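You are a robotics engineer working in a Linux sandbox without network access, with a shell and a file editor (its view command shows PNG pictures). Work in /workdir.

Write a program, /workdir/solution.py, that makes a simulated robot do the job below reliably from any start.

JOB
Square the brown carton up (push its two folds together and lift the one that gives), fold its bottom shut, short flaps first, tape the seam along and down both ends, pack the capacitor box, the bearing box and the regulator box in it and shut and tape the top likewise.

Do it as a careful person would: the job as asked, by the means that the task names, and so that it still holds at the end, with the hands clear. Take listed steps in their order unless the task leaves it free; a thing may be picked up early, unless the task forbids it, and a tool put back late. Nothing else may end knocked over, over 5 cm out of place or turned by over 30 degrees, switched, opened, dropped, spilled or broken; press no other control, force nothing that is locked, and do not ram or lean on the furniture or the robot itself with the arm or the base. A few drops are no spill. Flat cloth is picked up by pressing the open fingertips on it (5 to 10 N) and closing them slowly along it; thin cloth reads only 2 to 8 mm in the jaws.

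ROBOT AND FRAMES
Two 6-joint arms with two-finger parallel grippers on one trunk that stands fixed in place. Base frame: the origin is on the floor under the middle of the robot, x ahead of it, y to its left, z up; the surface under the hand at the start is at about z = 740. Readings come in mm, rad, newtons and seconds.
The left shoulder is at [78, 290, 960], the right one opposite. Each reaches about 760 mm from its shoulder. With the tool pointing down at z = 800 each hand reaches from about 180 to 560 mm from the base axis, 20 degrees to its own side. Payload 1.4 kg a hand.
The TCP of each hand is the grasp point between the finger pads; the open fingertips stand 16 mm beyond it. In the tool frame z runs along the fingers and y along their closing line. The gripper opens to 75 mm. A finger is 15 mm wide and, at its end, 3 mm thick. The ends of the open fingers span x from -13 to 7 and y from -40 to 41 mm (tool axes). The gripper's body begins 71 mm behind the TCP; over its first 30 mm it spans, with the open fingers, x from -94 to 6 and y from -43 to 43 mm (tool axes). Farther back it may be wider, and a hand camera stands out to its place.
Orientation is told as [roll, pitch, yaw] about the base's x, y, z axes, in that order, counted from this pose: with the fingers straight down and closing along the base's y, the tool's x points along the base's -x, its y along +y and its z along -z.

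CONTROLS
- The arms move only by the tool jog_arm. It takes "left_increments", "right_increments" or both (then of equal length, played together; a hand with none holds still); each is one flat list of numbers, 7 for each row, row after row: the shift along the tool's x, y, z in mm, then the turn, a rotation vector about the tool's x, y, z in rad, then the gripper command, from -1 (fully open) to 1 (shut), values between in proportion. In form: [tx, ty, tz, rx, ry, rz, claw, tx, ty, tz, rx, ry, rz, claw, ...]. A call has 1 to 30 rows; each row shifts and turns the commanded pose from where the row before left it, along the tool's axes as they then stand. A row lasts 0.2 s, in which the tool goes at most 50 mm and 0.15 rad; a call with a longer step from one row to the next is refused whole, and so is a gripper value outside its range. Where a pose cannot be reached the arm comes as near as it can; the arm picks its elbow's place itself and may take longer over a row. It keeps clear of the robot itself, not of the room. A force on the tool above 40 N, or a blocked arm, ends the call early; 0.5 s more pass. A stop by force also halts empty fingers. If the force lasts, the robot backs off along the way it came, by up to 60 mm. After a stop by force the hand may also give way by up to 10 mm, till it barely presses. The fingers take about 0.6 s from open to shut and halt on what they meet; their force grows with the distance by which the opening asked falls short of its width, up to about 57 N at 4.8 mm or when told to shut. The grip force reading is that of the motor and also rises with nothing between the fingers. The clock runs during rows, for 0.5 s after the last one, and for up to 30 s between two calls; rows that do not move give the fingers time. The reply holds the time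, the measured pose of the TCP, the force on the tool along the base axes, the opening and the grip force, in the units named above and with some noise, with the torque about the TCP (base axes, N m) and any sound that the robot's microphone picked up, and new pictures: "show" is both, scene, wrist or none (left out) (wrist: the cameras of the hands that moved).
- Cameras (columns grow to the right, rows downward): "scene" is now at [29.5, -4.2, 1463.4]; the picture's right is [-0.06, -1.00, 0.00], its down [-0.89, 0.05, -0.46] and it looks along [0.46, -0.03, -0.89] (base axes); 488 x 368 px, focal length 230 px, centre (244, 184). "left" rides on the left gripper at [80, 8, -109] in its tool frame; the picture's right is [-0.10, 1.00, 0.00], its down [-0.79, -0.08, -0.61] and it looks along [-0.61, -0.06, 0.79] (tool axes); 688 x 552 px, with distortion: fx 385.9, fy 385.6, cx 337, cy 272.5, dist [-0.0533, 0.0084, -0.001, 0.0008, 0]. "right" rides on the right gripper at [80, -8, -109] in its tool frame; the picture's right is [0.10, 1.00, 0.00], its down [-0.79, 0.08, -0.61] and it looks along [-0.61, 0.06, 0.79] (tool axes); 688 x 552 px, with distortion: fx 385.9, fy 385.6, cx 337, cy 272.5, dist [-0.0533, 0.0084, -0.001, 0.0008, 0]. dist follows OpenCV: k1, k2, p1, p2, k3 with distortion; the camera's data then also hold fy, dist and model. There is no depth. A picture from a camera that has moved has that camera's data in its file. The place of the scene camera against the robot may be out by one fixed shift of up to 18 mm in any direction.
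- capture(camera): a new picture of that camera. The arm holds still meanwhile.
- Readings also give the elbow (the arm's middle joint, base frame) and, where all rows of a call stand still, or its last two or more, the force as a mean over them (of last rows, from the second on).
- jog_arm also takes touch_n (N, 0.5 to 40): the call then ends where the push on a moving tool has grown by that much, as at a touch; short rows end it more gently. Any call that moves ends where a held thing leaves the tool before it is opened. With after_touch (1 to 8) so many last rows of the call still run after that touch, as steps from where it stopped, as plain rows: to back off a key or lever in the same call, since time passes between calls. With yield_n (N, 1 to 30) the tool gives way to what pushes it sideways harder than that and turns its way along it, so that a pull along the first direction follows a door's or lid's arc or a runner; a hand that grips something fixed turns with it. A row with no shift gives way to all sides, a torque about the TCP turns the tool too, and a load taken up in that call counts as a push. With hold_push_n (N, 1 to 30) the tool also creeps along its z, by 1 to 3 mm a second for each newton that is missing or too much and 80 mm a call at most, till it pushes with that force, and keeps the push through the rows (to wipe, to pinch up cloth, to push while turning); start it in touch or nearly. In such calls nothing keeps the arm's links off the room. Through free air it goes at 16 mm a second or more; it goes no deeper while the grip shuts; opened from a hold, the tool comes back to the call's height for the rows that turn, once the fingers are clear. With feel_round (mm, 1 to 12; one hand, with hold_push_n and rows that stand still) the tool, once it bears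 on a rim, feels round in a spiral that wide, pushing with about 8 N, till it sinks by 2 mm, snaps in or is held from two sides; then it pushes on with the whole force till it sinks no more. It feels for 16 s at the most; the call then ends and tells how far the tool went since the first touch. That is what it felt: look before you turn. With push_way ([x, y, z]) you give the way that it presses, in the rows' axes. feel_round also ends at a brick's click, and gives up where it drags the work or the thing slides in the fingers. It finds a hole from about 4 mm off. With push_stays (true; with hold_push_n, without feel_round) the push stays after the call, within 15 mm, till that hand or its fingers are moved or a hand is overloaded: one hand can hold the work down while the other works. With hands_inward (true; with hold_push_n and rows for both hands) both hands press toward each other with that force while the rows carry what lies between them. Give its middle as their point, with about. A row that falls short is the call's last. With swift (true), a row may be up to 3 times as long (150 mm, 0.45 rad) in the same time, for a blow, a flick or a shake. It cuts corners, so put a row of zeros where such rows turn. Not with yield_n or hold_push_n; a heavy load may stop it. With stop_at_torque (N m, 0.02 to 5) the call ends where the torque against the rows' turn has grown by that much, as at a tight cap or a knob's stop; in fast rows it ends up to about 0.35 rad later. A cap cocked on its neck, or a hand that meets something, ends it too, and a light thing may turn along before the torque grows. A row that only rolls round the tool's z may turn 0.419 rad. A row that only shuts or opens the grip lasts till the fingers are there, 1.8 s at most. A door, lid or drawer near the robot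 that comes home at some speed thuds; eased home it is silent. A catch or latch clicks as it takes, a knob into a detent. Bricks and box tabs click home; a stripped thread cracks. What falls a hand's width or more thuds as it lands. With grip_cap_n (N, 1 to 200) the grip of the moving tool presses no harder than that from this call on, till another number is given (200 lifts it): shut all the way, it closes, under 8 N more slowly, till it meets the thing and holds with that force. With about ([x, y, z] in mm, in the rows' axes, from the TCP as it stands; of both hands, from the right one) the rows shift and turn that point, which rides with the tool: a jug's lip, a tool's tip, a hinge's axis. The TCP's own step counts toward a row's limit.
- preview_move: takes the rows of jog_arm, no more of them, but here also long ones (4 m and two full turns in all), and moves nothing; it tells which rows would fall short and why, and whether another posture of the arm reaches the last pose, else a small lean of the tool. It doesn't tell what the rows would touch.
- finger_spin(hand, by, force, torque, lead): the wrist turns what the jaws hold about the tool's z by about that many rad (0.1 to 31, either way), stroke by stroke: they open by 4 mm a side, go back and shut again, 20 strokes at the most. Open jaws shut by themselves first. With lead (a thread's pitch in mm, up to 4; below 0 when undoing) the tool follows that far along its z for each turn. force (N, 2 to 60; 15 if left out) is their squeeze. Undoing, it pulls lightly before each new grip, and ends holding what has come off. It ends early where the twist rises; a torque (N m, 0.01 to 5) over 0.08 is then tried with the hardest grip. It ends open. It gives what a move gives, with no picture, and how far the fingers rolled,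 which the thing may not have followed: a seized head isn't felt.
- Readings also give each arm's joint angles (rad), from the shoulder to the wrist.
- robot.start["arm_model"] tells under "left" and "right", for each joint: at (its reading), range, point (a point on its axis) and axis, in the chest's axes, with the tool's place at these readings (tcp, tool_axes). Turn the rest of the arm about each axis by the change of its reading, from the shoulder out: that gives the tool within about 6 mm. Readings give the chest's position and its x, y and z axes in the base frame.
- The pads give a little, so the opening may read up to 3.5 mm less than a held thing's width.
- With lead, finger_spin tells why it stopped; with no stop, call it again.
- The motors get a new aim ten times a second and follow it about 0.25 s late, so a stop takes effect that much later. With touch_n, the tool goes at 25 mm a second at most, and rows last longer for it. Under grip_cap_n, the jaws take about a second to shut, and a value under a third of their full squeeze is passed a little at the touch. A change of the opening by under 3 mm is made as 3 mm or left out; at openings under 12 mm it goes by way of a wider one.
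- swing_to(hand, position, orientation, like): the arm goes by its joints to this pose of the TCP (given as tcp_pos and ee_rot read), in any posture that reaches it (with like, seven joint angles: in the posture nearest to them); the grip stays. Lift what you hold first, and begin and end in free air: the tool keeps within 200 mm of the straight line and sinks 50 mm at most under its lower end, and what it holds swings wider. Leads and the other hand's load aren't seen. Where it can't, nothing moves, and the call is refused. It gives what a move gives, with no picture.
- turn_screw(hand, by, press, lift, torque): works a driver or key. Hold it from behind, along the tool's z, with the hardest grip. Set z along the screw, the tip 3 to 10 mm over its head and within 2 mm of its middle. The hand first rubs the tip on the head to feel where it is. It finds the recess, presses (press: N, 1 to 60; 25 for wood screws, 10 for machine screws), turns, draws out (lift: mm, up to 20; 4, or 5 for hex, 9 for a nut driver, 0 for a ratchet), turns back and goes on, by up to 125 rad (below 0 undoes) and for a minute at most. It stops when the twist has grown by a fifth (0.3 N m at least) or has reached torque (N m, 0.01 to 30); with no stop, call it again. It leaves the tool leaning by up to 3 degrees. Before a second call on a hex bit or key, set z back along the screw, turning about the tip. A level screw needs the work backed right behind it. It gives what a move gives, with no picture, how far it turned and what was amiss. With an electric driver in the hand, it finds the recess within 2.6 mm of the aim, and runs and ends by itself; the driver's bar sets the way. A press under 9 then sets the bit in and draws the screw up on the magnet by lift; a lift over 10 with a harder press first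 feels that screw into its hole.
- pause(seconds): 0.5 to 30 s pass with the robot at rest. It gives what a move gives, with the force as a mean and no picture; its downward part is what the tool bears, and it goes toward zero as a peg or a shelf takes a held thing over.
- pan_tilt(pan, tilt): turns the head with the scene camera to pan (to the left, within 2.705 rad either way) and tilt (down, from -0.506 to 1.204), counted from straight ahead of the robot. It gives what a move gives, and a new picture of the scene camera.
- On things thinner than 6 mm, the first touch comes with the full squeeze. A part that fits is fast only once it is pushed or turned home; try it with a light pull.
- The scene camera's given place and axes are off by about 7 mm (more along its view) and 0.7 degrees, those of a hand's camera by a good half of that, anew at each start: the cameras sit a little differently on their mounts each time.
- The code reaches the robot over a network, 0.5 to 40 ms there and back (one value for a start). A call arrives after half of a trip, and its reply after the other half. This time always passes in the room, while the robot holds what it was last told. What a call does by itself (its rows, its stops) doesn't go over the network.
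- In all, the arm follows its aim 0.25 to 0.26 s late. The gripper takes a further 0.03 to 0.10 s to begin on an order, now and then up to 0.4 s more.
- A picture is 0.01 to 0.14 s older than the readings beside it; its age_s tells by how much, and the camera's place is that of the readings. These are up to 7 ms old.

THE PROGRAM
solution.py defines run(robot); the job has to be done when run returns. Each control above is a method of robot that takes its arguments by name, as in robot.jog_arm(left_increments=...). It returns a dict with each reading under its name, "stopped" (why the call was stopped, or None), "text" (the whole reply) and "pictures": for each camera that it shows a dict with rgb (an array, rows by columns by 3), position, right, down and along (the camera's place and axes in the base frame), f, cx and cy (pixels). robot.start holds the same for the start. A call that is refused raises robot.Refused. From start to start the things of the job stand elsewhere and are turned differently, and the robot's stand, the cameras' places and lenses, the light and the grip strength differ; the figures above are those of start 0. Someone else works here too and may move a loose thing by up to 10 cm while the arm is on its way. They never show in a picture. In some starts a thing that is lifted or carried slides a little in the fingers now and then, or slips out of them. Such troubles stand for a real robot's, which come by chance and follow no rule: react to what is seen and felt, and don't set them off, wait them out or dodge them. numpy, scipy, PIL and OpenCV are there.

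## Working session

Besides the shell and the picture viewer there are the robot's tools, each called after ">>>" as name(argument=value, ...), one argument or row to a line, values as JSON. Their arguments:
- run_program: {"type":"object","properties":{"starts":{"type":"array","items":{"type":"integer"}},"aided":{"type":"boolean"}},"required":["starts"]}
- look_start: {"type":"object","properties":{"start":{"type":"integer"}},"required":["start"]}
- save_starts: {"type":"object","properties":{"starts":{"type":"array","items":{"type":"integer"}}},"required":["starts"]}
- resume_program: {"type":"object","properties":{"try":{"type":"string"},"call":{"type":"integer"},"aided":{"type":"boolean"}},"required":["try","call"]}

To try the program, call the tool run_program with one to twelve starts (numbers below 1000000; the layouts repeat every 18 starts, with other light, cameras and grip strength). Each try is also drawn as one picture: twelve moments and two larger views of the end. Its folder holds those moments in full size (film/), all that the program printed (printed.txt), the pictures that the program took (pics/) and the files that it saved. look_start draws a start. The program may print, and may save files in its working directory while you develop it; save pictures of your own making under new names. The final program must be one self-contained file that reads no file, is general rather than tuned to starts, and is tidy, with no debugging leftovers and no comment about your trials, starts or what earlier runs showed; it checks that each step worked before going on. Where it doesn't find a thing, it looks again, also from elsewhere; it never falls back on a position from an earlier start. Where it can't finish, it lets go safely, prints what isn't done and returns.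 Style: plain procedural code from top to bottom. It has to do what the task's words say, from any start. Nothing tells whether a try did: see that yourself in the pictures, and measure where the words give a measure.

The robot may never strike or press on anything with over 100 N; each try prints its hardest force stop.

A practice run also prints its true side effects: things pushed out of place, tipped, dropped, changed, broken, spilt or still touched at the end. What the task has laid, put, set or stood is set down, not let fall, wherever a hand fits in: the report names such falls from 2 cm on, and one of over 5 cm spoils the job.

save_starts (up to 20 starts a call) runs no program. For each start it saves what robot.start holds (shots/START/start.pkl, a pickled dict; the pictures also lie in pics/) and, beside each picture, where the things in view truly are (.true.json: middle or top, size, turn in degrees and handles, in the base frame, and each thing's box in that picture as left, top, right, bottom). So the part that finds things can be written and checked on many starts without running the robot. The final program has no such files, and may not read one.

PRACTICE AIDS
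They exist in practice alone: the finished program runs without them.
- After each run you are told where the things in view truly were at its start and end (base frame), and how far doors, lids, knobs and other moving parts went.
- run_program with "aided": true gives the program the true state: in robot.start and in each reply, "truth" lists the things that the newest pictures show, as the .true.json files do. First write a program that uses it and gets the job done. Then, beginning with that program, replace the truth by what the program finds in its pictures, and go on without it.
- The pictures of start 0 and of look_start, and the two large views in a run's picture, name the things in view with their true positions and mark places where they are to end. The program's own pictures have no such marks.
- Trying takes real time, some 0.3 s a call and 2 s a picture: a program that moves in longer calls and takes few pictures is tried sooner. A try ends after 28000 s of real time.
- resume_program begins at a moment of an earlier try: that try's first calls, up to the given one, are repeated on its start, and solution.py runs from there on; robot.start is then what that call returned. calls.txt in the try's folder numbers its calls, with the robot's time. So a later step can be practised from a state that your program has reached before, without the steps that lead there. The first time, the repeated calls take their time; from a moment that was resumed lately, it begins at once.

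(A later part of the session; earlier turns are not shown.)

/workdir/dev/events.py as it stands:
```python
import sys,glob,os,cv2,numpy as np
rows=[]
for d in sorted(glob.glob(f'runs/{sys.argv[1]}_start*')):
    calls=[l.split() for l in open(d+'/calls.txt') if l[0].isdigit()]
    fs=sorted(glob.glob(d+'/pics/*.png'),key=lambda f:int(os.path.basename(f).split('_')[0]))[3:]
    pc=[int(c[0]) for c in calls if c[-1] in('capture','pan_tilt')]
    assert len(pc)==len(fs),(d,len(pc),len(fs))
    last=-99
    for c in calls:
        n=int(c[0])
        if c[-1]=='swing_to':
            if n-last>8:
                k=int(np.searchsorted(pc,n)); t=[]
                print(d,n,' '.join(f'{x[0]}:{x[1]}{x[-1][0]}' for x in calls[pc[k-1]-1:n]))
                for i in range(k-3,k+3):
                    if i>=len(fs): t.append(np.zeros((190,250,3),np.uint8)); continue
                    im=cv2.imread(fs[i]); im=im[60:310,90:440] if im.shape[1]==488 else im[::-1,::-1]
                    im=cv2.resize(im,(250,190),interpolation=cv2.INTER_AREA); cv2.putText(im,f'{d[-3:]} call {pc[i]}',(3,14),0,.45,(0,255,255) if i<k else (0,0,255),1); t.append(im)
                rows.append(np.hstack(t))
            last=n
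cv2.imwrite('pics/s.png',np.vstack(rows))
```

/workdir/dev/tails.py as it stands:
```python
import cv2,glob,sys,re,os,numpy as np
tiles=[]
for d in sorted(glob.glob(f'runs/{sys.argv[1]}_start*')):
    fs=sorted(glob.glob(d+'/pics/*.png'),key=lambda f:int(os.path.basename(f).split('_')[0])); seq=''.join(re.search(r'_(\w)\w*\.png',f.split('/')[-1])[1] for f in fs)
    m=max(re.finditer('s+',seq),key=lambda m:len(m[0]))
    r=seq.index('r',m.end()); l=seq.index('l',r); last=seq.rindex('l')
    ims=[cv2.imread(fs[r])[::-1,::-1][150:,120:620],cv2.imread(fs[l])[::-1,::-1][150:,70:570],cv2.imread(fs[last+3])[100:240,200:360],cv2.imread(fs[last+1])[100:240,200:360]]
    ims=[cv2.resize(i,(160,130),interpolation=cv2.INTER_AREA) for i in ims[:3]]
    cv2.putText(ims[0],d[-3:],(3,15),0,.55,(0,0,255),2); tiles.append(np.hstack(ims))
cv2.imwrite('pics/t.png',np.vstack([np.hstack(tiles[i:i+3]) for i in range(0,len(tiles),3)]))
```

>>> run_program(
  starts=[329,330,331,332,333,334,335,336,337,338,339,340],
)

```text
start 329: the program ran to its end; ended at 1023 s after 686 calls; force stops 0; side effects: none; picture: runs/181_start329/film.png
truly, at the start (base frame, mm): brown carton middle [459.0, -12.0, 742.0], turned -102.0 degrees; capacitor box middle [323.0, 314.0, 758.0], turned -18.0 degrees; brown carton inside top [415.0, -3.0, 818.0], turned -102.0 degrees; bearing box middle [310.0, 151.0, 754.0], turned 96.0 degrees; regulator box middle [514.0, 247.0, 762.0], turned 131.0 degrees; brown carton back bottom flap middle [342.0, -141.0, 751.0], turned to 0.0 degrees (shut 90.0, open 0.0); brown carton front bottom flap middle [372.0, 5.0, 742.0], turned to 0.0 degrees (shut 90.0, open 0.0); brown carton left bottom flap middle [383.0, 39.0, 748.0],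 turned to 0.0 degrees (shut 90.0, open 0.0); brown carton back wall middle [429.0, -159.0, 751.0], turned to 178.0 degrees (shut 90.0, open 0.0); brown carton left wall middle [466.0, 22.0, 748.0], turned to 2.0 degrees (shut 90.0, open 0.0); brown carton back top flap middle [516.0, -177.0, 751.0], turned to 0.0 degrees (shut 90.0, open 0.0); brown carton front top flap middle [546.0, -30.0, 742.0], turned to 0.0 degrees (shut 90.0, open 0.0); brown carton left top flap middle [549.0, 5.0, 748.0], turned to 0.0 degrees (shut 90.0, open 0.0)
truly, at the end (base frame, mm): brown carton middle [514.0, -64.0, 792.0], turned -88.0 degrees; red tape gun middle [519.0, -474.0, 769.0], turned 10.0 degrees; brown carton left wall middle [434.0, 42.0, 792.0], turned to 87.4 degrees (shut 90.0, open 0.0); brown carton left top flap middle [436.0, 4.0, 834.0], turned to 97.9 degrees (shut 90.0, open 0.0); brown carton right wall middle [440.0, -182.0, 792.0], turned to 87.4 degrees (shut 90.0, open 0.0)
truly, parts that move: brown carton back bottom flap turns from 90 (shut) to 0 (open) degrees: 0 at the start, -6.8 to 90.6 on the way, 90 at the end; brown carton front bottom flap turns from 90 (shut) to 0 (open) degrees: 0 at the start, -6.5 to 90.5 on the way, 90 at the end; brown carton left bottom flap turns from 90 (shut) to 0 (open) degrees: 0 at the start, 0 to 172 on the way, 95 at the end; brown carton back wall turns from 90 (shut) to 0 (open) degrees: 178 at the start, 45 to 178 on the way, 92.6 at the end; brown carton left wall turns from 90 (shut) to 0 (open) degrees: 2 at the start, 2 to 135 on the way, 87.4 at the end; brown carton back top flap turns from 90 (shut) to 0 (open) degrees: 0 at the start, -3.9 to 90.3 on the way, 90.2 at the end; brown carton front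 top flap turns from 90 (shut) to 0 (open) degrees: 0 at the start, -5.7 to 90.5 on the way, 90.5 at the end; brown carton left top flap turns from 90 (shut) to 0 (open) degrees: 0 at the start, -1.6 to 172 on the way, 97.9 at the end
The carton is packed, shut and taped.

start 330: the program ran to its end; ended at 974 s after 668 calls; force stops 0; side effects: none; picture: runs/181_start330/film.png
truly, at the start (base frame, mm): brown carton middle [375.0, -150.0, 742.0], turned -81.0 degrees; capacitor box middle [348.0, 160.0, 758.0], turned -73.0 degrees; brown carton inside top [331.0, -157.0, 818.0], turned -81.0 degrees; bearing box middle [414.0, 45.0, 754.0], turned 22.0 degrees; regulator box middle [502.0, 148.0, 762.0], turned 177.0 degrees; brown carton left bottom flap middle [285.0, -129.0, 748.0], turned to 0.0 degrees (shut 90.0, open 0.0); brown carton front bottom flap middle [287.0, -164.0, 742.0], turned to 0.0 degrees (shut 90.0, open 0.0); brown carton left wall middle [369.0, -115.0, 748.0], turned to 2.0 degrees (shut 90.0, open 0.0); brown carton back bottom flap middle [311.0, -312.0, 751.0], turned to 0.0 degrees (shut 90.0, open 0.0); brown carton left top flap middle [453.0, -101.0, 748.0], turned to 0.0 degrees (shut 90.0, open 0.0); brown carton back wall middle [399.0, -298.0, 751.0], turned to 178.0 degrees (shut 90.0, open 0.0); brown carton front top flap middle [463.0, -135.0, 742.0], turned to 0.0 degrees (shut 90.0, open 0.0); brown carton back top flap middle [487.0, -283.0, 751.0], turned to 0.0 degrees (shut 90.0, open 0.0); carton leaflet middle [707.0, -111.0, 873.0], turned -91.0 degrees
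truly, at the end (base frame, mm): brown carton middle [508.0, -68.0, 792.0], turned -89.0 degrees; brown carton left wall middle [430.0, 40.0, 792.0], turned to 87.4 degrees (shut 90.0, open 0.0); brown carton left top flap middle [432.0, 1.0, 839.0], turned to 90.3 degrees (shut 90.0, open 0.0); red tape gun middle [545.0, -596.0, 769.0], turned 12.0 degrees
truly, parts that move: brown carton left bottom flap turns from 90 (shut) to 0 (open) degrees: 0 at the start, 0 to 172 on the way, 89.7 at the end; brown carton front bottom flap turns from 90 (shut) to 0 (open) degrees: 0 at the start, -9.3 to 90.3 on the way, 90.1 at the end; brown carton left wall turns from 90 (shut) to 0 (open) degrees: 2 at the start, 2 to 135 on the way, 87.4 at the end; brown carton back bottom flap turns from 90 (shut) to 0 (open) degrees: 0 at the start, -6.1 to 90.3 on the way, 90.1 at the end; brown carton left top flap turns from 90 (shut) to 0 (open) degrees: 0 at the start, 0 to 172 on the way, 90.3 at the end; brown carton back wall turns from 90 (shut) to 0 (open) degrees: 178 at the start, 45 to 178 on the way, 92.6 at the end; brown carton front top flap turns from 90 (shut) to 0 (open) degrees: 0 at the start, -6.1 to 90.4 on the way, 90.3 at the end; brown carton back top flap turns from 90 (shut) to 0 (open) degrees: 0 at the start, -5.9 to 90.4 on the way, 90.3 at the end
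The carton is packed, shut and taped.

start 331: the program ran to its end; ended at 945 s after 628 calls; force stops 0; side effects: none; picture: runs/181_start331/film.png
truly, at the start (base frame, mm): brown carton middle [340.0, -215.0, 742.0], turned -99.0 degrees; capacitor box middle [398.0, 137.0, 758.0], turned -139.0 degrees; brown carton inside top [296.0, -208.0, 818.0], turned -99.0 degrees; bearing box middle [274.0, 27.0, 754.0], turned -77.0 degrees; regulator box middle [506.0, 126.0, 762.0], turned 81.0 degrees; brown carton left wall middle [346.0, -180.0, 748.0], turned to 2.0 degrees (shut 90.0, open 0.0); brown carton left bottom flap middle [262.0, -166.0, 748.0], turned to 0.0 degrees (shut 90.0, open 0.0); brown carton front bottom flap middle [253.0, -200.0, 742.0], turned to 0.0 degrees (shut 90.0, open 0.0); brown carton back wall middle [316.0, -363.0, 751.0], turned to 178.0 degrees (shut 90.0, open 0.0); brown carton left top flap middle [430.0, -194.0, 748.0], turned to 0.0 degrees (shut 90.0, open 0.0); brown carton back bottom flap middle [228.0, -348.0, 751.0], turned to 0.0 degrees (shut 90.0, open 0.0); brown carton front top flap middle [428.0, -229.0, 742.0], turned to 0.0 degrees (shut 90.0, open 0.0); brown carton back top flap middle [404.0, -377.0, 751.0], turned to 0.0 degrees (shut 90.0, open 0.0); carton leaflet middle [719.0, -250.0, 873.0], turned -90.0 degrees
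truly, at the end (base frame, mm): brown carton middle [510.0, -63.0, 792.0], turned -87.0 degrees; red tape gun middle [357.0, -624.0, 769.0], turned 8.0 degrees; brown carton left wall middle [427.0, 41.0, 792.0], turned to 87.4 degrees (shut 90.0, open 0.0); brown carton left top flap middle [431.0, 3.0, 836.0], turned to 94.7 degrees (shut 90.0, open 0.0)
truly, parts that move: brown carton left wall turns from 90 (shut) to 0 (open) degrees: 2 at the start, 2 to 134.2 on the way, 87.4 at the end; brown carton left bottom flap turns from 90 (shut) to 0 (open) degrees: 0 at the start, 0 to 172 on the way, 89.7 at the end; brown carton front bottom flap turns from 90 (shut) to 0 (open) degrees: 0 at the start, -5.6 to 90.3 on the way, 90 at the end; brown carton back wall turns from 90 (shut) to 0 (open) degrees: 178 at the start, 45.8 to 178 on the way, 92.6 at the end; brown carton left top flap turns from 90 (shut) to 0 (open) degrees: 0 at the start, -1 to 172 on the way, 94.7 at the end; brown carton back bottom flap turns from 90 (shut) to 0 (open) degrees: 0 at the start, -6 to 90.3 on the way, 90.1 at the end; brown carton front top flap turns from 90 (shut) to 0 (open) degrees: 0 at the start, -5.5 to 90.4 on the way, 90.4 at the end; brown carton back top flap turns from 90 (shut) to 0 (open) degrees: 0 at the start, -3.1 to 90.5 on the way, 90.4 at the end
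The carton is packed, shut and taped.

start 332: the program ran to its end; ended at 954 s after 642 calls; force stops 0; side effects: none; picture: runs/181_start332/film.png
truly, at the start (base frame, mm): capacitor box middle [351.0, -29.0, 758.0], turned 142.0 degrees; brown carton inside top [496.0, -183.0, 818.0], turned -103.0 degrees; bearing box middle [372.0, 69.0, 754.0], turned 58.0 degrees; regulator box middle [542.0, 102.0, 762.0], turned -100.0 degrees; brown carton back bottom flap middle [418.0, -319.0, 751.0], turned to 0.0 degrees (shut 90.0, open 0.0); brown carton front bottom flap middle [453.0, -173.0, 742.0], turned to 0.0 degrees (shut 90.0, open 0.0); brown carton left bottom flap middle [464.0, -140.0, 748.0], turned to 0.0 degrees (shut 90.0, open 0.0); brown carton right bottom flap middle [414.0, -354.0, 744.0], turned to -0.0 degrees (shut 90.0, open 0.0); brown carton back wall middle [505.0, -339.0, 751.0], turned to 178.0 degrees (shut 90.0, open 0.0); brown carton left wall middle [547.0, -159.0, 748.0], turned to 2.0 degrees (shut 90.0, open 0.0); brown carton back top flap middle [591.0, -360.0, 751.0], turned to 0.0 degrees (shut 90.0, open 0.0); brown carton front top flap middle [626.0, -214.0, 742.0], turned to 0.0 degrees (shut 90.0, open 0.0); brown carton left top flap middle [630.0, -179.0, 748.0], turned to 0.0 degrees (shut 90.0, open 0.0)
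truly, at the end (base frame, mm): brown carton middle [515.0, -76.0, 792.0], turned -91.0 degrees; brown carton left wall middle [441.0, 36.0, 792.0], turned to 88.2 degrees (shut 90.0, open 0.0)
truly, parts that move: brown carton back bottom flap turns from 90 (shut) to 0 (open) degrees: 0 at the start, -2.6 to 90.3 on the way, 90.1 at the end; brown carton front bottom flap turns from 90 (shut) to 0 (open) degrees: 0 at the start, -10.9 to 90.3 on the way, 90.1 at the end; brown carton left bottom flap turns from 90 (shut) to 0 (open) degrees: 0 at the start, 0 to 167.7 on the way, 89.8 at the end; brown carton right bottom flap turns from 90 (shut) to 0 (open) degrees: -0 at the start, -0.1 to 156.1 on the way, 89.7 at the end; brown carton back wall turns from 90 (shut) to 0 (open) degrees: 178 at the start, 45 to 178 on the way, 91.8 at the end; brown carton left wall turns from 90 (shut) to 0 (open) degrees: 2 at the start, 2 to 135 on the way, 88.2 at the end; brown carton back top flap turns from 90 (shut) to 0 (open) degrees: 0 at the start, -9.1 to 90.4 on the way, 90.4 at the end; brown carton front top flap turns from 90 (shut) to 0 (open) degrees: 0 at the start, -1.7 to 90.4 on the way, 90.3 at the end
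The carton is packed, shut and taped.

start 333: the program ran to its end; ended at 921 s after 607 calls; force stops 0; side effects: none; picture: runs/181_start333/film.png
truly, at the start (base frame, mm): brown carton middle [476.0, -199.0, 742.0], turned -76.0 degrees; capacitor box middle [268.0, -6.0, 758.0], turned -163.0 degrees; brown carton inside top [433.0, -210.0, 818.0], turned -76.0 degrees; bearing box middle [277.0, -84.0, 754.0], turned -130.0 degrees; regulator box middle [531.0, 12.0, 762.0], turned -88.0 degrees; brown carton left bottom flap middle [385.0, -186.0, 748.0], turned to 0.0 degrees (shut 90.0, open 0.0); brown carton front bottom flap middle [390.0, -221.0, 742.0], turned to 0.0 degrees (shut 90.0, open 0.0); brown carton back bottom flap middle [428.0, -366.0, 751.0], turned to 0.0 degrees (shut 90.0, open 0.0); brown carton left wall middle [467.0, -165.0, 748.0], turned to 2.0 degrees (shut 90.0, open 0.0); brown carton back wall middle [514.0, -344.0, 751.0], turned to 178.0 degrees (shut 90.0, open 0.0); brown carton left top flap middle [550.0, -144.0, 748.0], turned to 0.0 degrees (shut 90.0, open 0.0); brown carton front top flap middle [562.0, -177.0, 742.0], turned to 0.0 degrees (shut 90.0, open 0.0); brown carton back top flap middle [600.0, -322.0, 751.0], turned to 0.0 degrees (shut 90.0, open 0.0)
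truly, at the end (base frame, mm): brown carton middle [512.0, -67.0, 792.0], turned -89.0 degrees; red tape gun middle [363.0, -664.0, 769.0], turned 16.0 degrees; brown carton left wall middle [433.0, 41.0, 792.0], turned to 87.9 degrees (shut 90.0, open 0.0); brown carton left top flap middle [435.0, 3.0, 836.0], turned to 94.4 degrees (shut 90.0, open 0.0)
truly, parts that move: brown carton left bottom flap turns from 90 (shut) to 0 (open) degrees: 0 at the start, 0 to 172 on the way, 90.5 at the end; brown carton front bottom flap turns from 90 (shut) to 0 (open) degrees: 0 at the start, -7.9 to 90.5 on the way, 90.2 at the end; brown carton back bottom flap turns from 90 (shut) to 0 (open) degrees: 0 at the start, -4.1 to 90.4 on the way, 90.2 at the end; brown carton left wall turns from 90 (shut) to 0 (open) degrees: 2 at the start, 2 to 135 on the way, 87.9 at the end; brown carton back wall turns from 90 (shut) to 0 (open) degrees: 178 at the start, 45 to 178 on the way, 92.1 at the end; brown carton left top flap turns from 90 (shut) to 0 (open) degrees: 0 at the start, -0.8 to 172 on the way, 94.4 at the end; brown carton front top flap turns from 90 (shut) to 0 (open) degrees: 0 at the start, -5.1 to 90.5 on the way, 90.4 at the end; brown carton back top flap turns from 90 (shut) to 0 (open) degrees: 0 at the start, -6.2 to 90.4 on the way, 90.3 at the end
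The carton is packed, shut and taped.

start 334: the program ran to its end; ended at 949 s after 633 calls; force stops 0; side effects: none; picture: runs/181_start334/film.png
truly, at the start (base frame, mm): brown carton middle [290.0, -125.0, 742.0], turned -90.0 degrees; capacitor box middle [424.0, 26.0, 758.0], turned -12.0 degrees; brown carton inside top [245.0, -125.0, 818.0], turned -90.0 degrees; bearing box middle [283.0, 155.0, 754.0], turned -90.0 degrees; regulator box middle [427.0, 170.0, 762.0], turned -36.0 degrees; brown carton back top flap middle [379.0, -275.0, 751.0], turned to 0.0 degrees (shut 90.0, open 0.0); brown carton back wall middle [290.0, -275.0, 751.0], turned to 178.0 degrees (shut 90.0, open 0.0); brown carton front top flap middle [379.0, -125.0, 742.0], turned to 0.0 degrees (shut 90.0, open 0.0); brown carton left top flap middle [375.0, -90.0, 748.0], turned to 0.0 degrees (shut 90.0, open 0.0); brown carton left wall middle [290.0, -90.0, 748.0], turned to 2.0 degrees (shut 90.0, open 0.0); brown carton back bottom flap middle [201.0, -275.0, 751.0], turned to 0.0 degrees (shut 90.0, open 0.0); brown carton front bottom flap middle [201.0, -125.0, 742.0], turned to 0.0 degrees (shut 90.0, open 0.0); brown carton left bottom flap middle [205.0, -90.0, 748.0], turned to 0.0 degrees (shut 90.0, open 0.0); carton leaflet middle [669.0, -200.0, 873.0], turned -90.0 degrees; red tape gun middle [304.0, -566.0, 769.0], turned 10.0 degrees
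truly, at the end (base frame, mm): brown carton middle [512.0, -76.0, 792.0], turned -90.0 degrees; red tape gun middle [299.0, -562.0, 769.0], turned 16.0 degrees; brown carton left wall middle [434.0, 33.0, 792.0], turned to 88.3 degrees (shut 90.0, open 0.0)
truly, parts that move: brown carton back top flap turns from 90 (shut) to 0 (open) degrees: 0 at the start, -8.8 to 90.4 on the way, 90.3 at the end; brown carton back wall turns from 90 (shut) to 0 (open) degrees: 178 at the start, 45 to 178 on the way, 91.7 at the end; brown carton front top flap turns from 90 (shut) to 0 (open) degrees: 0 at the start, -5.7 to 89.8 on the way, 89.8 at the end; brown carton left top flap turns from 90 (shut) to 0 (open) degrees: 0 at the start, 0 to 172 on the way, 92.6 at the end; brown carton left wall turns from 90 (shut) to 0 (open) degrees: 2 at the start, 2 to 135 on the way, 88.3 at the end; brown carton back bottom flap turns from 90 (shut) to 0 (open) degrees: 0 at the start, -3.5 to 90.4 on the way, 90.2 at the end; brown carton front bottom flap turns from 90 (shut) to 0 (open) degrees: 0 at the start, -8.9 to 90.5 on the way, 90.1 at the end; brown carton left bottom flap turns from 90 (shut) to 0 (open) degrees: 0 at the start, 0 to 172 on the way, 90.8 at the end
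The carton is packed, shut and taped.

start 335: the program ran to its end; ended at 1072 s after 728 calls; force stops 0; side effects: none; picture: runs/181_start335/film.png
truly, at the start (base frame, mm): brown carton middle [340.0, -143.0, 742.0], turned -88.0 degrees; capacitor box middle [232.0, 101.0, 758.0], turned -39.0 degrees; brown carton inside top [296.0, -145.0, 818.0], turned -88.0 degrees; bearing box middle [504.0, 117.0, 754.0], turned 130.0 degrees; regulator box middle [437.0, 233.0, 762.0], turned -48.0 degrees; brown carton left wall middle [339.0, -108.0, 748.0], turned to 2.0 degrees (shut 90.0, open 0.0); brown carton front top flap middle [429.0, -140.0, 742.0], turned to 0.0 degrees (shut 90.0, open 0.0); brown carton left top flap middle [423.0, -105.0, 748.0], turned to 0.0 degrees (shut 90.0, open 0.0); brown carton back wall middle [346.0, -293.0, 751.0], turned to 178.0 degrees (shut 90.0, open 0.0); brown carton front bottom flap middle [251.0, -147.0, 742.0], turned to 0.0 degrees (shut 90.0, open 0.0); brown carton left bottom flap middle [254.0, -112.0, 748.0], turned to 0.0 degrees (shut 90.0, open 0.0); brown carton back top flap middle [435.0, -289.0, 751.0], turned to 0.0 degrees (shut 90.0, open 0.0); brown carton back bottom flap middle [258.0, -297.0, 751.0], turned to 0.0 degrees (shut 90.0, open 0.0); carton leaflet middle [710.0, -177.0, 873.0], turned -77.0 degrees; red tape gun middle [367.0, -548.0, 769.0], turned 3.0 degrees
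truly, at the end (base frame, mm): brown carton middle [501.0, -61.0, 792.0], turned -87.0 degrees; red tape gun middle [362.0, -553.0, 769.0], turned 0.0 degrees; brown carton left wall middle [418.0, 42.0, 792.0], turned to 87.4 degrees (shut 90.0, open 0.0); brown carton left top flap middle [422.0, 5.0, 835.0], turned to 95.7 degrees (shut 90.0, open 0.0)
truly, parts that move: brown carton left wall turns from 90 (shut) to 0 (open) degrees: 2 at the start, 2 to 135 on the way, 87.4 at the end; brown carton front top flap turns from 90 (shut) to 0 (open) degrees: 0 at the start, -5.8 to 90.5 on the way, 90.4 at the end; brown carton left top flap turns from 90 (shut) to 0 (open) degrees: 0 at the start, 0 to 172 on the way, 95.7 at the end; brown carton back wall turns from 90 (shut) to 0 (open) degrees: 178 at the start, 45 to 178 on the way, 92.6 at the end; brown carton front bottom flap turns from 90 (shut) to 0 (open) degrees: 0 at the start, -7.2 to 90.3 on the way, 90 at the end; brown carton left bottom flap turns from 90 (shut) to 0 (open) degrees: 0 at the start, -0.6 to 172 on the way, 89.7 at the end; brown carton back top flap turns from 90 (shut) to 0 (open) degrees: 0 at the start, -4.2 to 90.4 on the way, 90.3 at the end; brown carton back bottom flap turns from 90 (shut) to 0 (open) degrees: 0 at the start, -10.9 to 90.3 on the way, 90.1 at the end
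The carton is packed, shut and taped.

start 336: the program ran to its end; ended at 958 s after 660 calls; force stops 0; side effects: none; picture: runs/181_start336/film.png
truly, at the start (base frame, mm): brown carton middle [437.0, -228.0, 742.0], turned -83.0 degrees; capacitor box middle [405.0, -35.0, 758.0], turned -55.0 degrees; brown carton inside top [393.0, -233.0, 818.0], turned -83.0 degrees; bearing box middle [550.0, -30.0, 754.0], turned -40.0 degrees; regulator box middle [605.0, 68.0, 762.0], turned -153.0 degrees; brown carton back bottom flap middle [367.0, -387.0, 751.0], turned to 0.0 degrees (shut 90.0, open 0.0); brown carton back wall middle [455.0, -377.0, 751.0], turned to 178.0 degrees (shut 90.0, open 0.0); brown carton front bottom flap middle [349.0, -239.0, 742.0], turned to 0.0 degrees (shut 90.0, open 0.0); brown carton left bottom flap middle [349.0, -203.0, 748.0], turned to 0.0 degrees (shut 90.0, open 0.0); brown carton left wall middle [433.0, -193.0, 748.0], turned to 2.0 degrees (shut 90.0, open 0.0); brown carton back top flap middle [543.0, -366.0, 751.0], turned to 0.0 degrees (shut 90.0, open 0.0); brown carton front top flap middle [525.0, -217.0, 742.0], turned to 0.0 degrees (shut 90.0, open 0.0); brown carton left top flap middle [517.0, -183.0, 748.0], turned to 0.0 degrees (shut 90.0, open 0.0); red tape gun middle [496.0, -626.0, 769.0], turned 8.0 degrees; carton leaflet middle [793.0, -204.0, 873.0], turned -89.0 degrees
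truly, at the end (base frame, mm): brown carton middle [511.0, -81.0, 792.0], turned -92.0 degrees; red tape gun middle [488.0, -633.0, 769.0], turned 2.0 degrees; brown carton left wall middle [438.0, 32.0, 792.0], turned to 88.5 degrees (shut 90.0, open 0.0); brown carton right wall middle [430.0, -192.0, 792.0], turned to 88.5 degrees (shut 90.0, open 0.0)
truly, parts that move: brown carton back bottom flap turns from 90 (shut) to 0 (open) degrees: 0 at the start, -6.3 to 90.5 on the way, 90.3 at the end; brown carton back wall turns from 90 (shut) to 0 (open) degrees: 178 at the start, 45 to 178 on the way, 91.5 at the end; brown carton front bottom flap turns from 90 (shut) to 0 (open) degrees: 0 at the start, -12.8 to 90.5 on the way, 90.3 at the end; brown carton left bottom flap turns from 90 (shut) to 0 (open) degrees: 0 at the start, 0 to 172 on the way, 91.9 at the end; brown carton left wall turns from 90 (shut) to 0 (open) degrees: 2 at the start, 2 to 135 on the way, 88.5 at the end; brown carton back top flap turns from 90 (shut) to 0 (open) degrees: 0 at the start, -8.8 to 90.5 on the way, 90.5 at the end; brown carton front top flap turns from 90 (shut) to 0 (open) degrees: 0 at the start, -6.1 to 90.3 on the way, 90.3 at the end; brown carton left top flap turns from 90 (shut) to 0 (open) degrees: 0 at the start, -2.8 to 160 on the way, 91.8 at the end
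The carton is packed, shut and taped.

start 337: the program ran to its end; ended at 970 s after 648 calls; force stops 0; side effects: none; picture: runs/181_start337/film.png
truly, at the start (base frame, mm): brown carton middle [468.0, -87.0, 742.0], turned -102.0 degrees; capacitor box middle [257.0, 167.0, 758.0], turned -68.0 degrees; brown carton inside top [425.0, -78.0, 818.0], turned -102.0 degrees; bearing box middle [605.0, 115.0, 754.0], turned -73.0 degrees; regulator box middle [409.0, 190.0, 762.0], turned 120.0 degrees; brown carton back bottom flap middle [350.0, -215.0, 751.0], turned to 0.0 degrees (shut 90.0, open 0.0); brown carton left bottom flap middle [392.0, -35.0, 748.0], turned to 0.0 degrees (shut 90.0, open 0.0); brown carton front bottom flap middle [381.0, -69.0, 742.0], turned to 0.0 degrees (shut 90.0, open 0.0); brown carton back wall middle [437.0, -234.0, 751.0], turned to 178.0 degrees (shut 90.0, open 0.0); brown carton left wall middle [475.0, -53.0, 748.0], turned to 2.0 degrees (shut 90.0, open 0.0); brown carton back top flap middle [524.0, -252.0, 751.0], turned to 0.0 degrees (shut 90.0, open 0.0); brown carton front top flap middle [555.0, -106.0, 742.0], turned to 0.0 degrees (shut 90.0, open 0.0); brown carton left top flap middle [559.0, -70.0, 748.0], turned to 0.0 degrees (shut 90.0, open 0.0)
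truly, at the end (base frame, mm): brown carton middle [507.0, -63.0, 792.0], turned -88.0 degrees; red tape gun middle [413.0, -571.0, 769.0], turned 11.0 degrees; brown carton left wall middle [427.0, 43.0, 792.0], turned to 87.4 degrees (shut 90.0, open 0.0); brown carton left top flap middle [430.0, 5.0, 835.0], turned to 96.7 degrees (shut 90.0, open 0.0)
truly, parts that move: brown carton back bottom flap turns from 90 (shut) to 0 (open) degrees: 0 at the start, -5.5 to 90.5 on the way, 90.2 at the end; brown carton left bottom flap turns from 90 (shut) to 0 (open) degrees: 0 at the start, 0 to 172 on the way, 91.7 at the end; brown carton front bottom flap turns from 90 (shut) to 0 (open) degrees: 0 at the start, -4.8 to 90.5 on the way, 90.1 at the end; brown carton back wall turns from 90 (shut) to 0 (open) degrees: 178 at the start, 45 to 178 on the way, 92.6 at the end; brown carton left wall turns from 90 (shut) to 0 (open) degrees: 2 at the start, 2 to 135 on the way, 87.4 at the end; brown carton back top flap turns from 90 (shut) to 0 (open) degrees: 0 at the start, -3.3 to 90.5 on the way, 90.4 at the end; brown carton front top flap turns from 90 (shut) to 0 (open) degrees: 0 at the start, -4.9 to 90.5 on the way, 90.5 at the end; brown carton left top flap turns from 90 (shut) to 0 (open) degrees: 0 at the start, 0 to 172 on the way, 96.7 at the end
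The carton is packed, shut and taped.

start 338: the program ran to its end; ended at 984 s after 658 calls; force stops 0; side effects: none; picture: runs/181_start338/film.png
truly, at the start (base frame, mm): brown carton middle [417.0, -188.0, 742.0], turned -61.0 degrees; capacitor box middle [414.0, 105.0, 758.0], turned -90.0 degrees; brown carton inside top [378.0, -210.0, 818.0], turned -61.0 degrees; bearing box middle [513.0, 166.0, 754.0], turned 126.0 degrees; regulator box middle [618.0, -21.0, 762.0], turned -139.0 degrees; brown carton left bottom flap middle [325.0, -199.0, 748.0], turned to 0.0 degrees (shut 90.0, open 0.0); brown carton front bottom flap middle [339.0, -231.0, 742.0], turned to 0.0 degrees (shut 90.0, open 0.0); brown carton left wall middle [400.0, -158.0, 748.0], turned to 2.0 degrees (shut 90.0, open 0.0); brown carton back bottom flap middle [412.0, -362.0, 751.0], turned to 0.0 degrees (shut 90.0, open 0.0); brown carton back wall middle [489.0, -319.0, 751.0], turned to 178.0 degrees (shut 90.0, open 0.0); brown carton left top flap middle [474.0, -116.0, 748.0], turned to 0.0 degrees (shut 90.0, open 0.0); brown carton front top flap middle [495.0, -145.0, 742.0], turned to 0.0 degrees (shut 90.0, open 0.0); brown carton back top flap middle [567.0, -276.0, 751.0], turned to 0.0 degrees (shut 90.0, open 0.0)
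truly, at the end (base frame, mm): brown carton middle [504.0, -66.0, 792.0], turned -88.0 degrees; red tape gun middle [465.0, -632.0, 769.0], turned 3.0 degrees; brown carton left wall middle [424.0, 40.0, 792.0], turned to 87.4 degrees (shut 90.0, open 0.0); brown carton left top flap middle [427.0, 2.0, 836.0], turned to 95.4 degrees (shut 90.0, open 0.0)
truly, parts that move: brown carton left bottom flap turns from 90 (shut) to 0 (open) degrees: 0 at the start, 0 to 172 on the way, 89.8 at the end; brown carton front bottom flap turns from 90 (shut) to 0 (open) degrees: 0 at the start, -6.5 to 90.5 on the way, 90.3 at the end; brown carton left wall turns from 90 (shut) to 0 (open) degrees: 2 at the start, 2 to 135 on the way, 87.4 at the end; brown carton back bottom flap turns from 90 (shut) to 0 (open) degrees: 0 at the start, -5.4 to 90.6 on the way, 90.2 at the end; brown carton back wall turns from 90 (shut) to 0 (open) degrees: 178 at the start, 45 to 178 on the way, 92.6 at the end; brown carton left top flap turns from 90 (shut) to 0 (open) degrees: 0 at the start, 0 to 172 on the way, 95.4 at the end; brown carton front top flap turns from 90 (shut) to 0 (open) degrees: 0 at the start, -4.1 to 90.5 on the way, 90.4 at the end; brown carton back top flap turns from 90 (shut) to 0 (open) degrees: 0 at the start, -5.1 to 90.5 on the way, 90.4 at the end
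The carton is packed, shut and taped.

start 339: the program ran to its end; ended at 1006 s after 689 calls; force stops 0; side effects: none; picture: runs/181_start339/film.png
truly, at the start (base frame, mm): brown carton middle [350.0, 5.0, 742.0], turned -85.0 degrees; capacitor box middle [532.0, 264.0, 758.0], turned 0.0 degrees; brown carton inside top [306.0, 2.0, 818.0], turned -85.0 degrees; bearing box middle [614.0, 100.0, 754.0], turned 90.0 degrees; regulator box middle [438.0, 223.0, 762.0], turned 109.0 degrees; brown carton back wall middle [362.0, -144.0, 751.0], turned to 178.0 degrees (shut 90.0, open 0.0); brown carton back bottom flap middle [274.0, -151.0, 751.0], turned to 0.0 degrees (shut 90.0, open 0.0); brown carton front bottom flap middle [262.0, -2.0, 742.0], turned to 0.0 degrees (shut 90.0, open 0.0); brown carton back top flap middle [451.0, -137.0, 751.0], turned to 0.0 degrees (shut 90.0, open 0.0); brown carton left wall middle [348.0, 40.0, 748.0], turned to 2.0 degrees (shut 90.0, open 0.0); brown carton left bottom flap middle [263.0, 33.0, 748.0], turned to 0.0 degrees (shut 90.0, open 0.0); brown carton front top flap middle [439.0, 12.0, 742.0], turned to 0.0 degrees (shut 90.0, open 0.0); brown carton left top flap middle [432.0, 47.0, 748.0], turned to 0.0 degrees (shut 90.0, open 0.0)
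truly, at the end (base frame, mm): brown carton middle [510.0, -64.0, 792.0], turned -88.0 degrees; red tape gun middle [527.0, -497.0, 769.0], turned 27.0 degrees; brown carton left wall middle [429.0, 42.0, 792.0], turned to 87.4 degrees (shut 90.0, open 0.0); brown carton left top flap middle [432.0, 4.0, 835.0], turned to 96.3 degrees (shut 90.0, open 0.0)
truly, parts that move: brown carton back wall turns from 90 (shut) to 0 (open) degrees: 178 at the start, 45 to 178 on the way, 92.6 at the end; brown carton back bottom flap turns from 90 (shut) to 0 (open) degrees: 0 at the start, -5.6 to 90.5 on the way, 90.2 at the end; brown carton front bottom flap turns from 90 (shut) to 0 (open) degrees: 0 at the start, -7.6 to 90.5 on the way, 90.1 at the end; brown carton back top flap turns from 90 (shut) to 0 (open) degrees: 0 at the start, -5.1 to 90.4 on the way, 90.4 at the end; brown carton left wall turns from 90 (shut) to 0 (open) degrees: 2 at the start, 2 to 135 on the way, 87.4 at the end; brown carton left bottom flap turns from 90 (shut) to 0 (open) degrees: 0 at the start, 0 to 172 on the way, 89.8 at the end; brown carton front top flap turns from 90 (shut) to 0 (open) degrees: 0 at the start, -5 to 90.4 on the way, 90.4 at the end; brown carton left top flap turns from 90 (shut) to 0 (open) degrees: 0 at the start, 0 to 172 on the way, 96.3 at the end
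The carton is packed, shut and taped.

start 340: the program ran to its end; ended at 1052 s after 728 calls; force stops 0; side effects: none; picture: runs/181_start340/film.png
truly, at the start (base frame, mm): brown carton middle [375.0, -67.0, 742.0], turned -87.0 degrees; capacitor box middle [365.0, 196.0, 758.0], turned -130.0 degrees; brown carton inside top [330.0, -69.0, 818.0], turned -87.0 degrees; bearing box middle [471.0, 190.0, 754.0], turned 100.0 degrees; regulator box middle [423.0, 92.0, 762.0], turned 172.0 degrees; brown carton left bottom flap middle [288.0, -36.0, 748.0], turned to 0.0 degrees (shut 90.0, open 0.0); brown carton front bottom flap middle [286.0, -72.0, 742.0], turned to 0.0 degrees (shut 90.0, open 0.0); brown carton left wall middle [373.0, -32.0, 748.0], turned to 2.0 degrees (shut 90.0, open 0.0); brown carton back bottom flap middle [293.0, -221.0, 751.0], turned to 0.0 degrees (shut 90.0, open 0.0); brown carton back wall middle [382.0, -217.0, 751.0], turned to 178.0 degrees (shut 90.0, open 0.0); brown carton left top flap middle [458.0, -28.0, 748.0], turned to 0.0 degrees (shut 90.0, open 0.0); brown carton front top flap middle [463.0, -63.0, 742.0], turned to 0.0 degrees (shut 90.0, open 0.0); brown carton back top flap middle [471.0, -213.0, 751.0], turned to 0.0 degrees (shut 90.0, open 0.0); red tape gun middle [374.0, -470.0, 769.0], turned 10.0 degrees; carton leaflet middle [748.0, -53.0, 873.0], turned -87.0 degrees
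truly, at the end (base frame, mm): brown carton middle [515.0, -72.0, 792.0], turned -90.0 degrees; red tape gun middle [374.0, -464.0, 769.0], turned 11.0 degrees; brown carton left wall middle [438.0, 37.0, 792.0], turned to 87.4 degrees (shut 90.0, open 0.0)
truly, parts that move: brown carton left bottom flap turns from 90 (shut) to 0 (open) degrees: 0 at the start, 0 to 167.2 on the way, 89.7 at the end; brown carton front bottom flap turns from 90 (shut) to 0 (open) degrees: 0 at the start, -12 to 90.3 on the way, 90.1 at the end; brown carton left wall turns from 90 (shut) to 0 (open) degrees: 2 at the start, 2 to 135 on the way, 87.4 at the end; brown carton back bottom flap turns from 90 (shut) to 0 (open) degrees: 0 at the start, -6.1 to 90.3 on the way, 90 at the end; brown carton back wall turns from 90 (shut) to 0 (open) degrees: 178 at the start, 45 to 178 on the way, 92.6 at the end; brown carton left top flap turns from 90 (shut) to 0 (open) degrees: 0 at the start, -3.9 to 168.1 on the way, 90 at the end; brown carton front top flap turns from 90 (shut) to 0 (open) degrees: 0 at the start, -5.4 to 90.1 on the way, 90.1 at the end; brown carton back top flap turns from 90 (shut) to 0 (open) degrees: 0 at the start, -6.5 to 90.3 on the way, 90.3 at the end
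The carton is packed, shut and taped.
```

```bash
cd /workdir; cat dev/verify.py | head -40; python3 dev/verify.py 181 2>&1 | tail -15; cp pics/s.png pics/v.png; python3 dev/tails.py 181 2>&1 | tail -15; python3 dev/events.py 181 2>&1 | tail -30
```

```text
import cv2,glob,sys,re,numpy as np
def hsv(f): return cv2.cvtColor(cv2.imread(f),cv2.COLOR_BGR2HSV).astype(int)
def cnt(h,mid,sp,s): return int(((abs(h[...,0]*2-mid)<sp)&(h[...,1]>s)&(h[...,2]>25)).sum())
tiles=[]
for d in sorted(glob.glob(f'runs/{sys.argv[1]}_start*')):
    fs=sorted(glob.glob(d+'/pics/*.png')); seq=''.join(re.search(r'_(\w)\w*\.png',f.split('/')[-1])[1] for f in fs)
    # longest run of scene pictures = slide back, turn over, stand up
    m=max(re.finditer('s+',seq),key=lambda m:len(m[0]))
    bottom=fs[m.start()+8]
    # last left picture before the next right picture = last box sighted in the carton
    r=seq.index('r',m.end()); packed=fs[seq.rindex('l',0,r)]
    inside=fs[seq.rindex('l',0,r)+1]
    end=[f for f in fs if 'scene' in f][-1]
    a=cv2.resize(cv2.imread(bottom)[90:230,150:330],(245,190)); b=cv2.resize(cv2.imread(packed),(245,190)); c=cv2.resize(cv2.imread(end)[70:290,140:470],(285,190))
    cv2.putText(a,d[-3:],(3,15),0,.55,(0,0,255),2)
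    tiles.append(np.hstack([a,b,c]))
cv2.imwrite('pics/s.png',np.vstack([np.hstack(tiles[i:i+2]) for i in range(0,len(tiles),2)]))
runs/181_start332 237 226:352.9c 227:354.4j 228:355.1j 229:355.9j 230:357.0j 231:358.5j 232:359.2j 233:360.1j 234:361.1j 235:362.2j 236:365.4j 237:366.1s
runs/181_start335 268 265:392.9c 266:394.3j 267:395.2j 268:396.0s
runs/181_start335 597 589:847.2c 590:848.5j 591:849.6j 592:851.7j 593:855.6j 594:856.8j 595:858.7j 596:859.8j 597:860.5s
runs/181_start338 184 177:252.2c 178:253.8j 179:255.0j 180:257.1j 181:258.9j 182:260.2j 183:262.9j 184:263.7s
runs/181_start338 217 215:328.7c 216:333.0j 217:333.7s
runs/181_start340 40 30:33.9c 31:36.4j 32:38.2j 33:38.9j 34:42.5j 35:43.2j 36:44.2j 37:45.1j 38:46.3j 39:47.2j 40:47.9s
runs/181_start340 209 199:269.0c 200:270.7j 201:271.4j 202:272.6j 203:274.3j 204:275.1j 205:276.0j 206:276.9j 207:278.1j 208:281.0j 209:281.7s
runs/181_start340 505 495:712.2c 496:714.8j 497:715.8j 498:719.0j 499:721.5j 500:722.3j 501:723.3j 502:724.2j 503:725.4j 504:726.4j 505:727.1s
```

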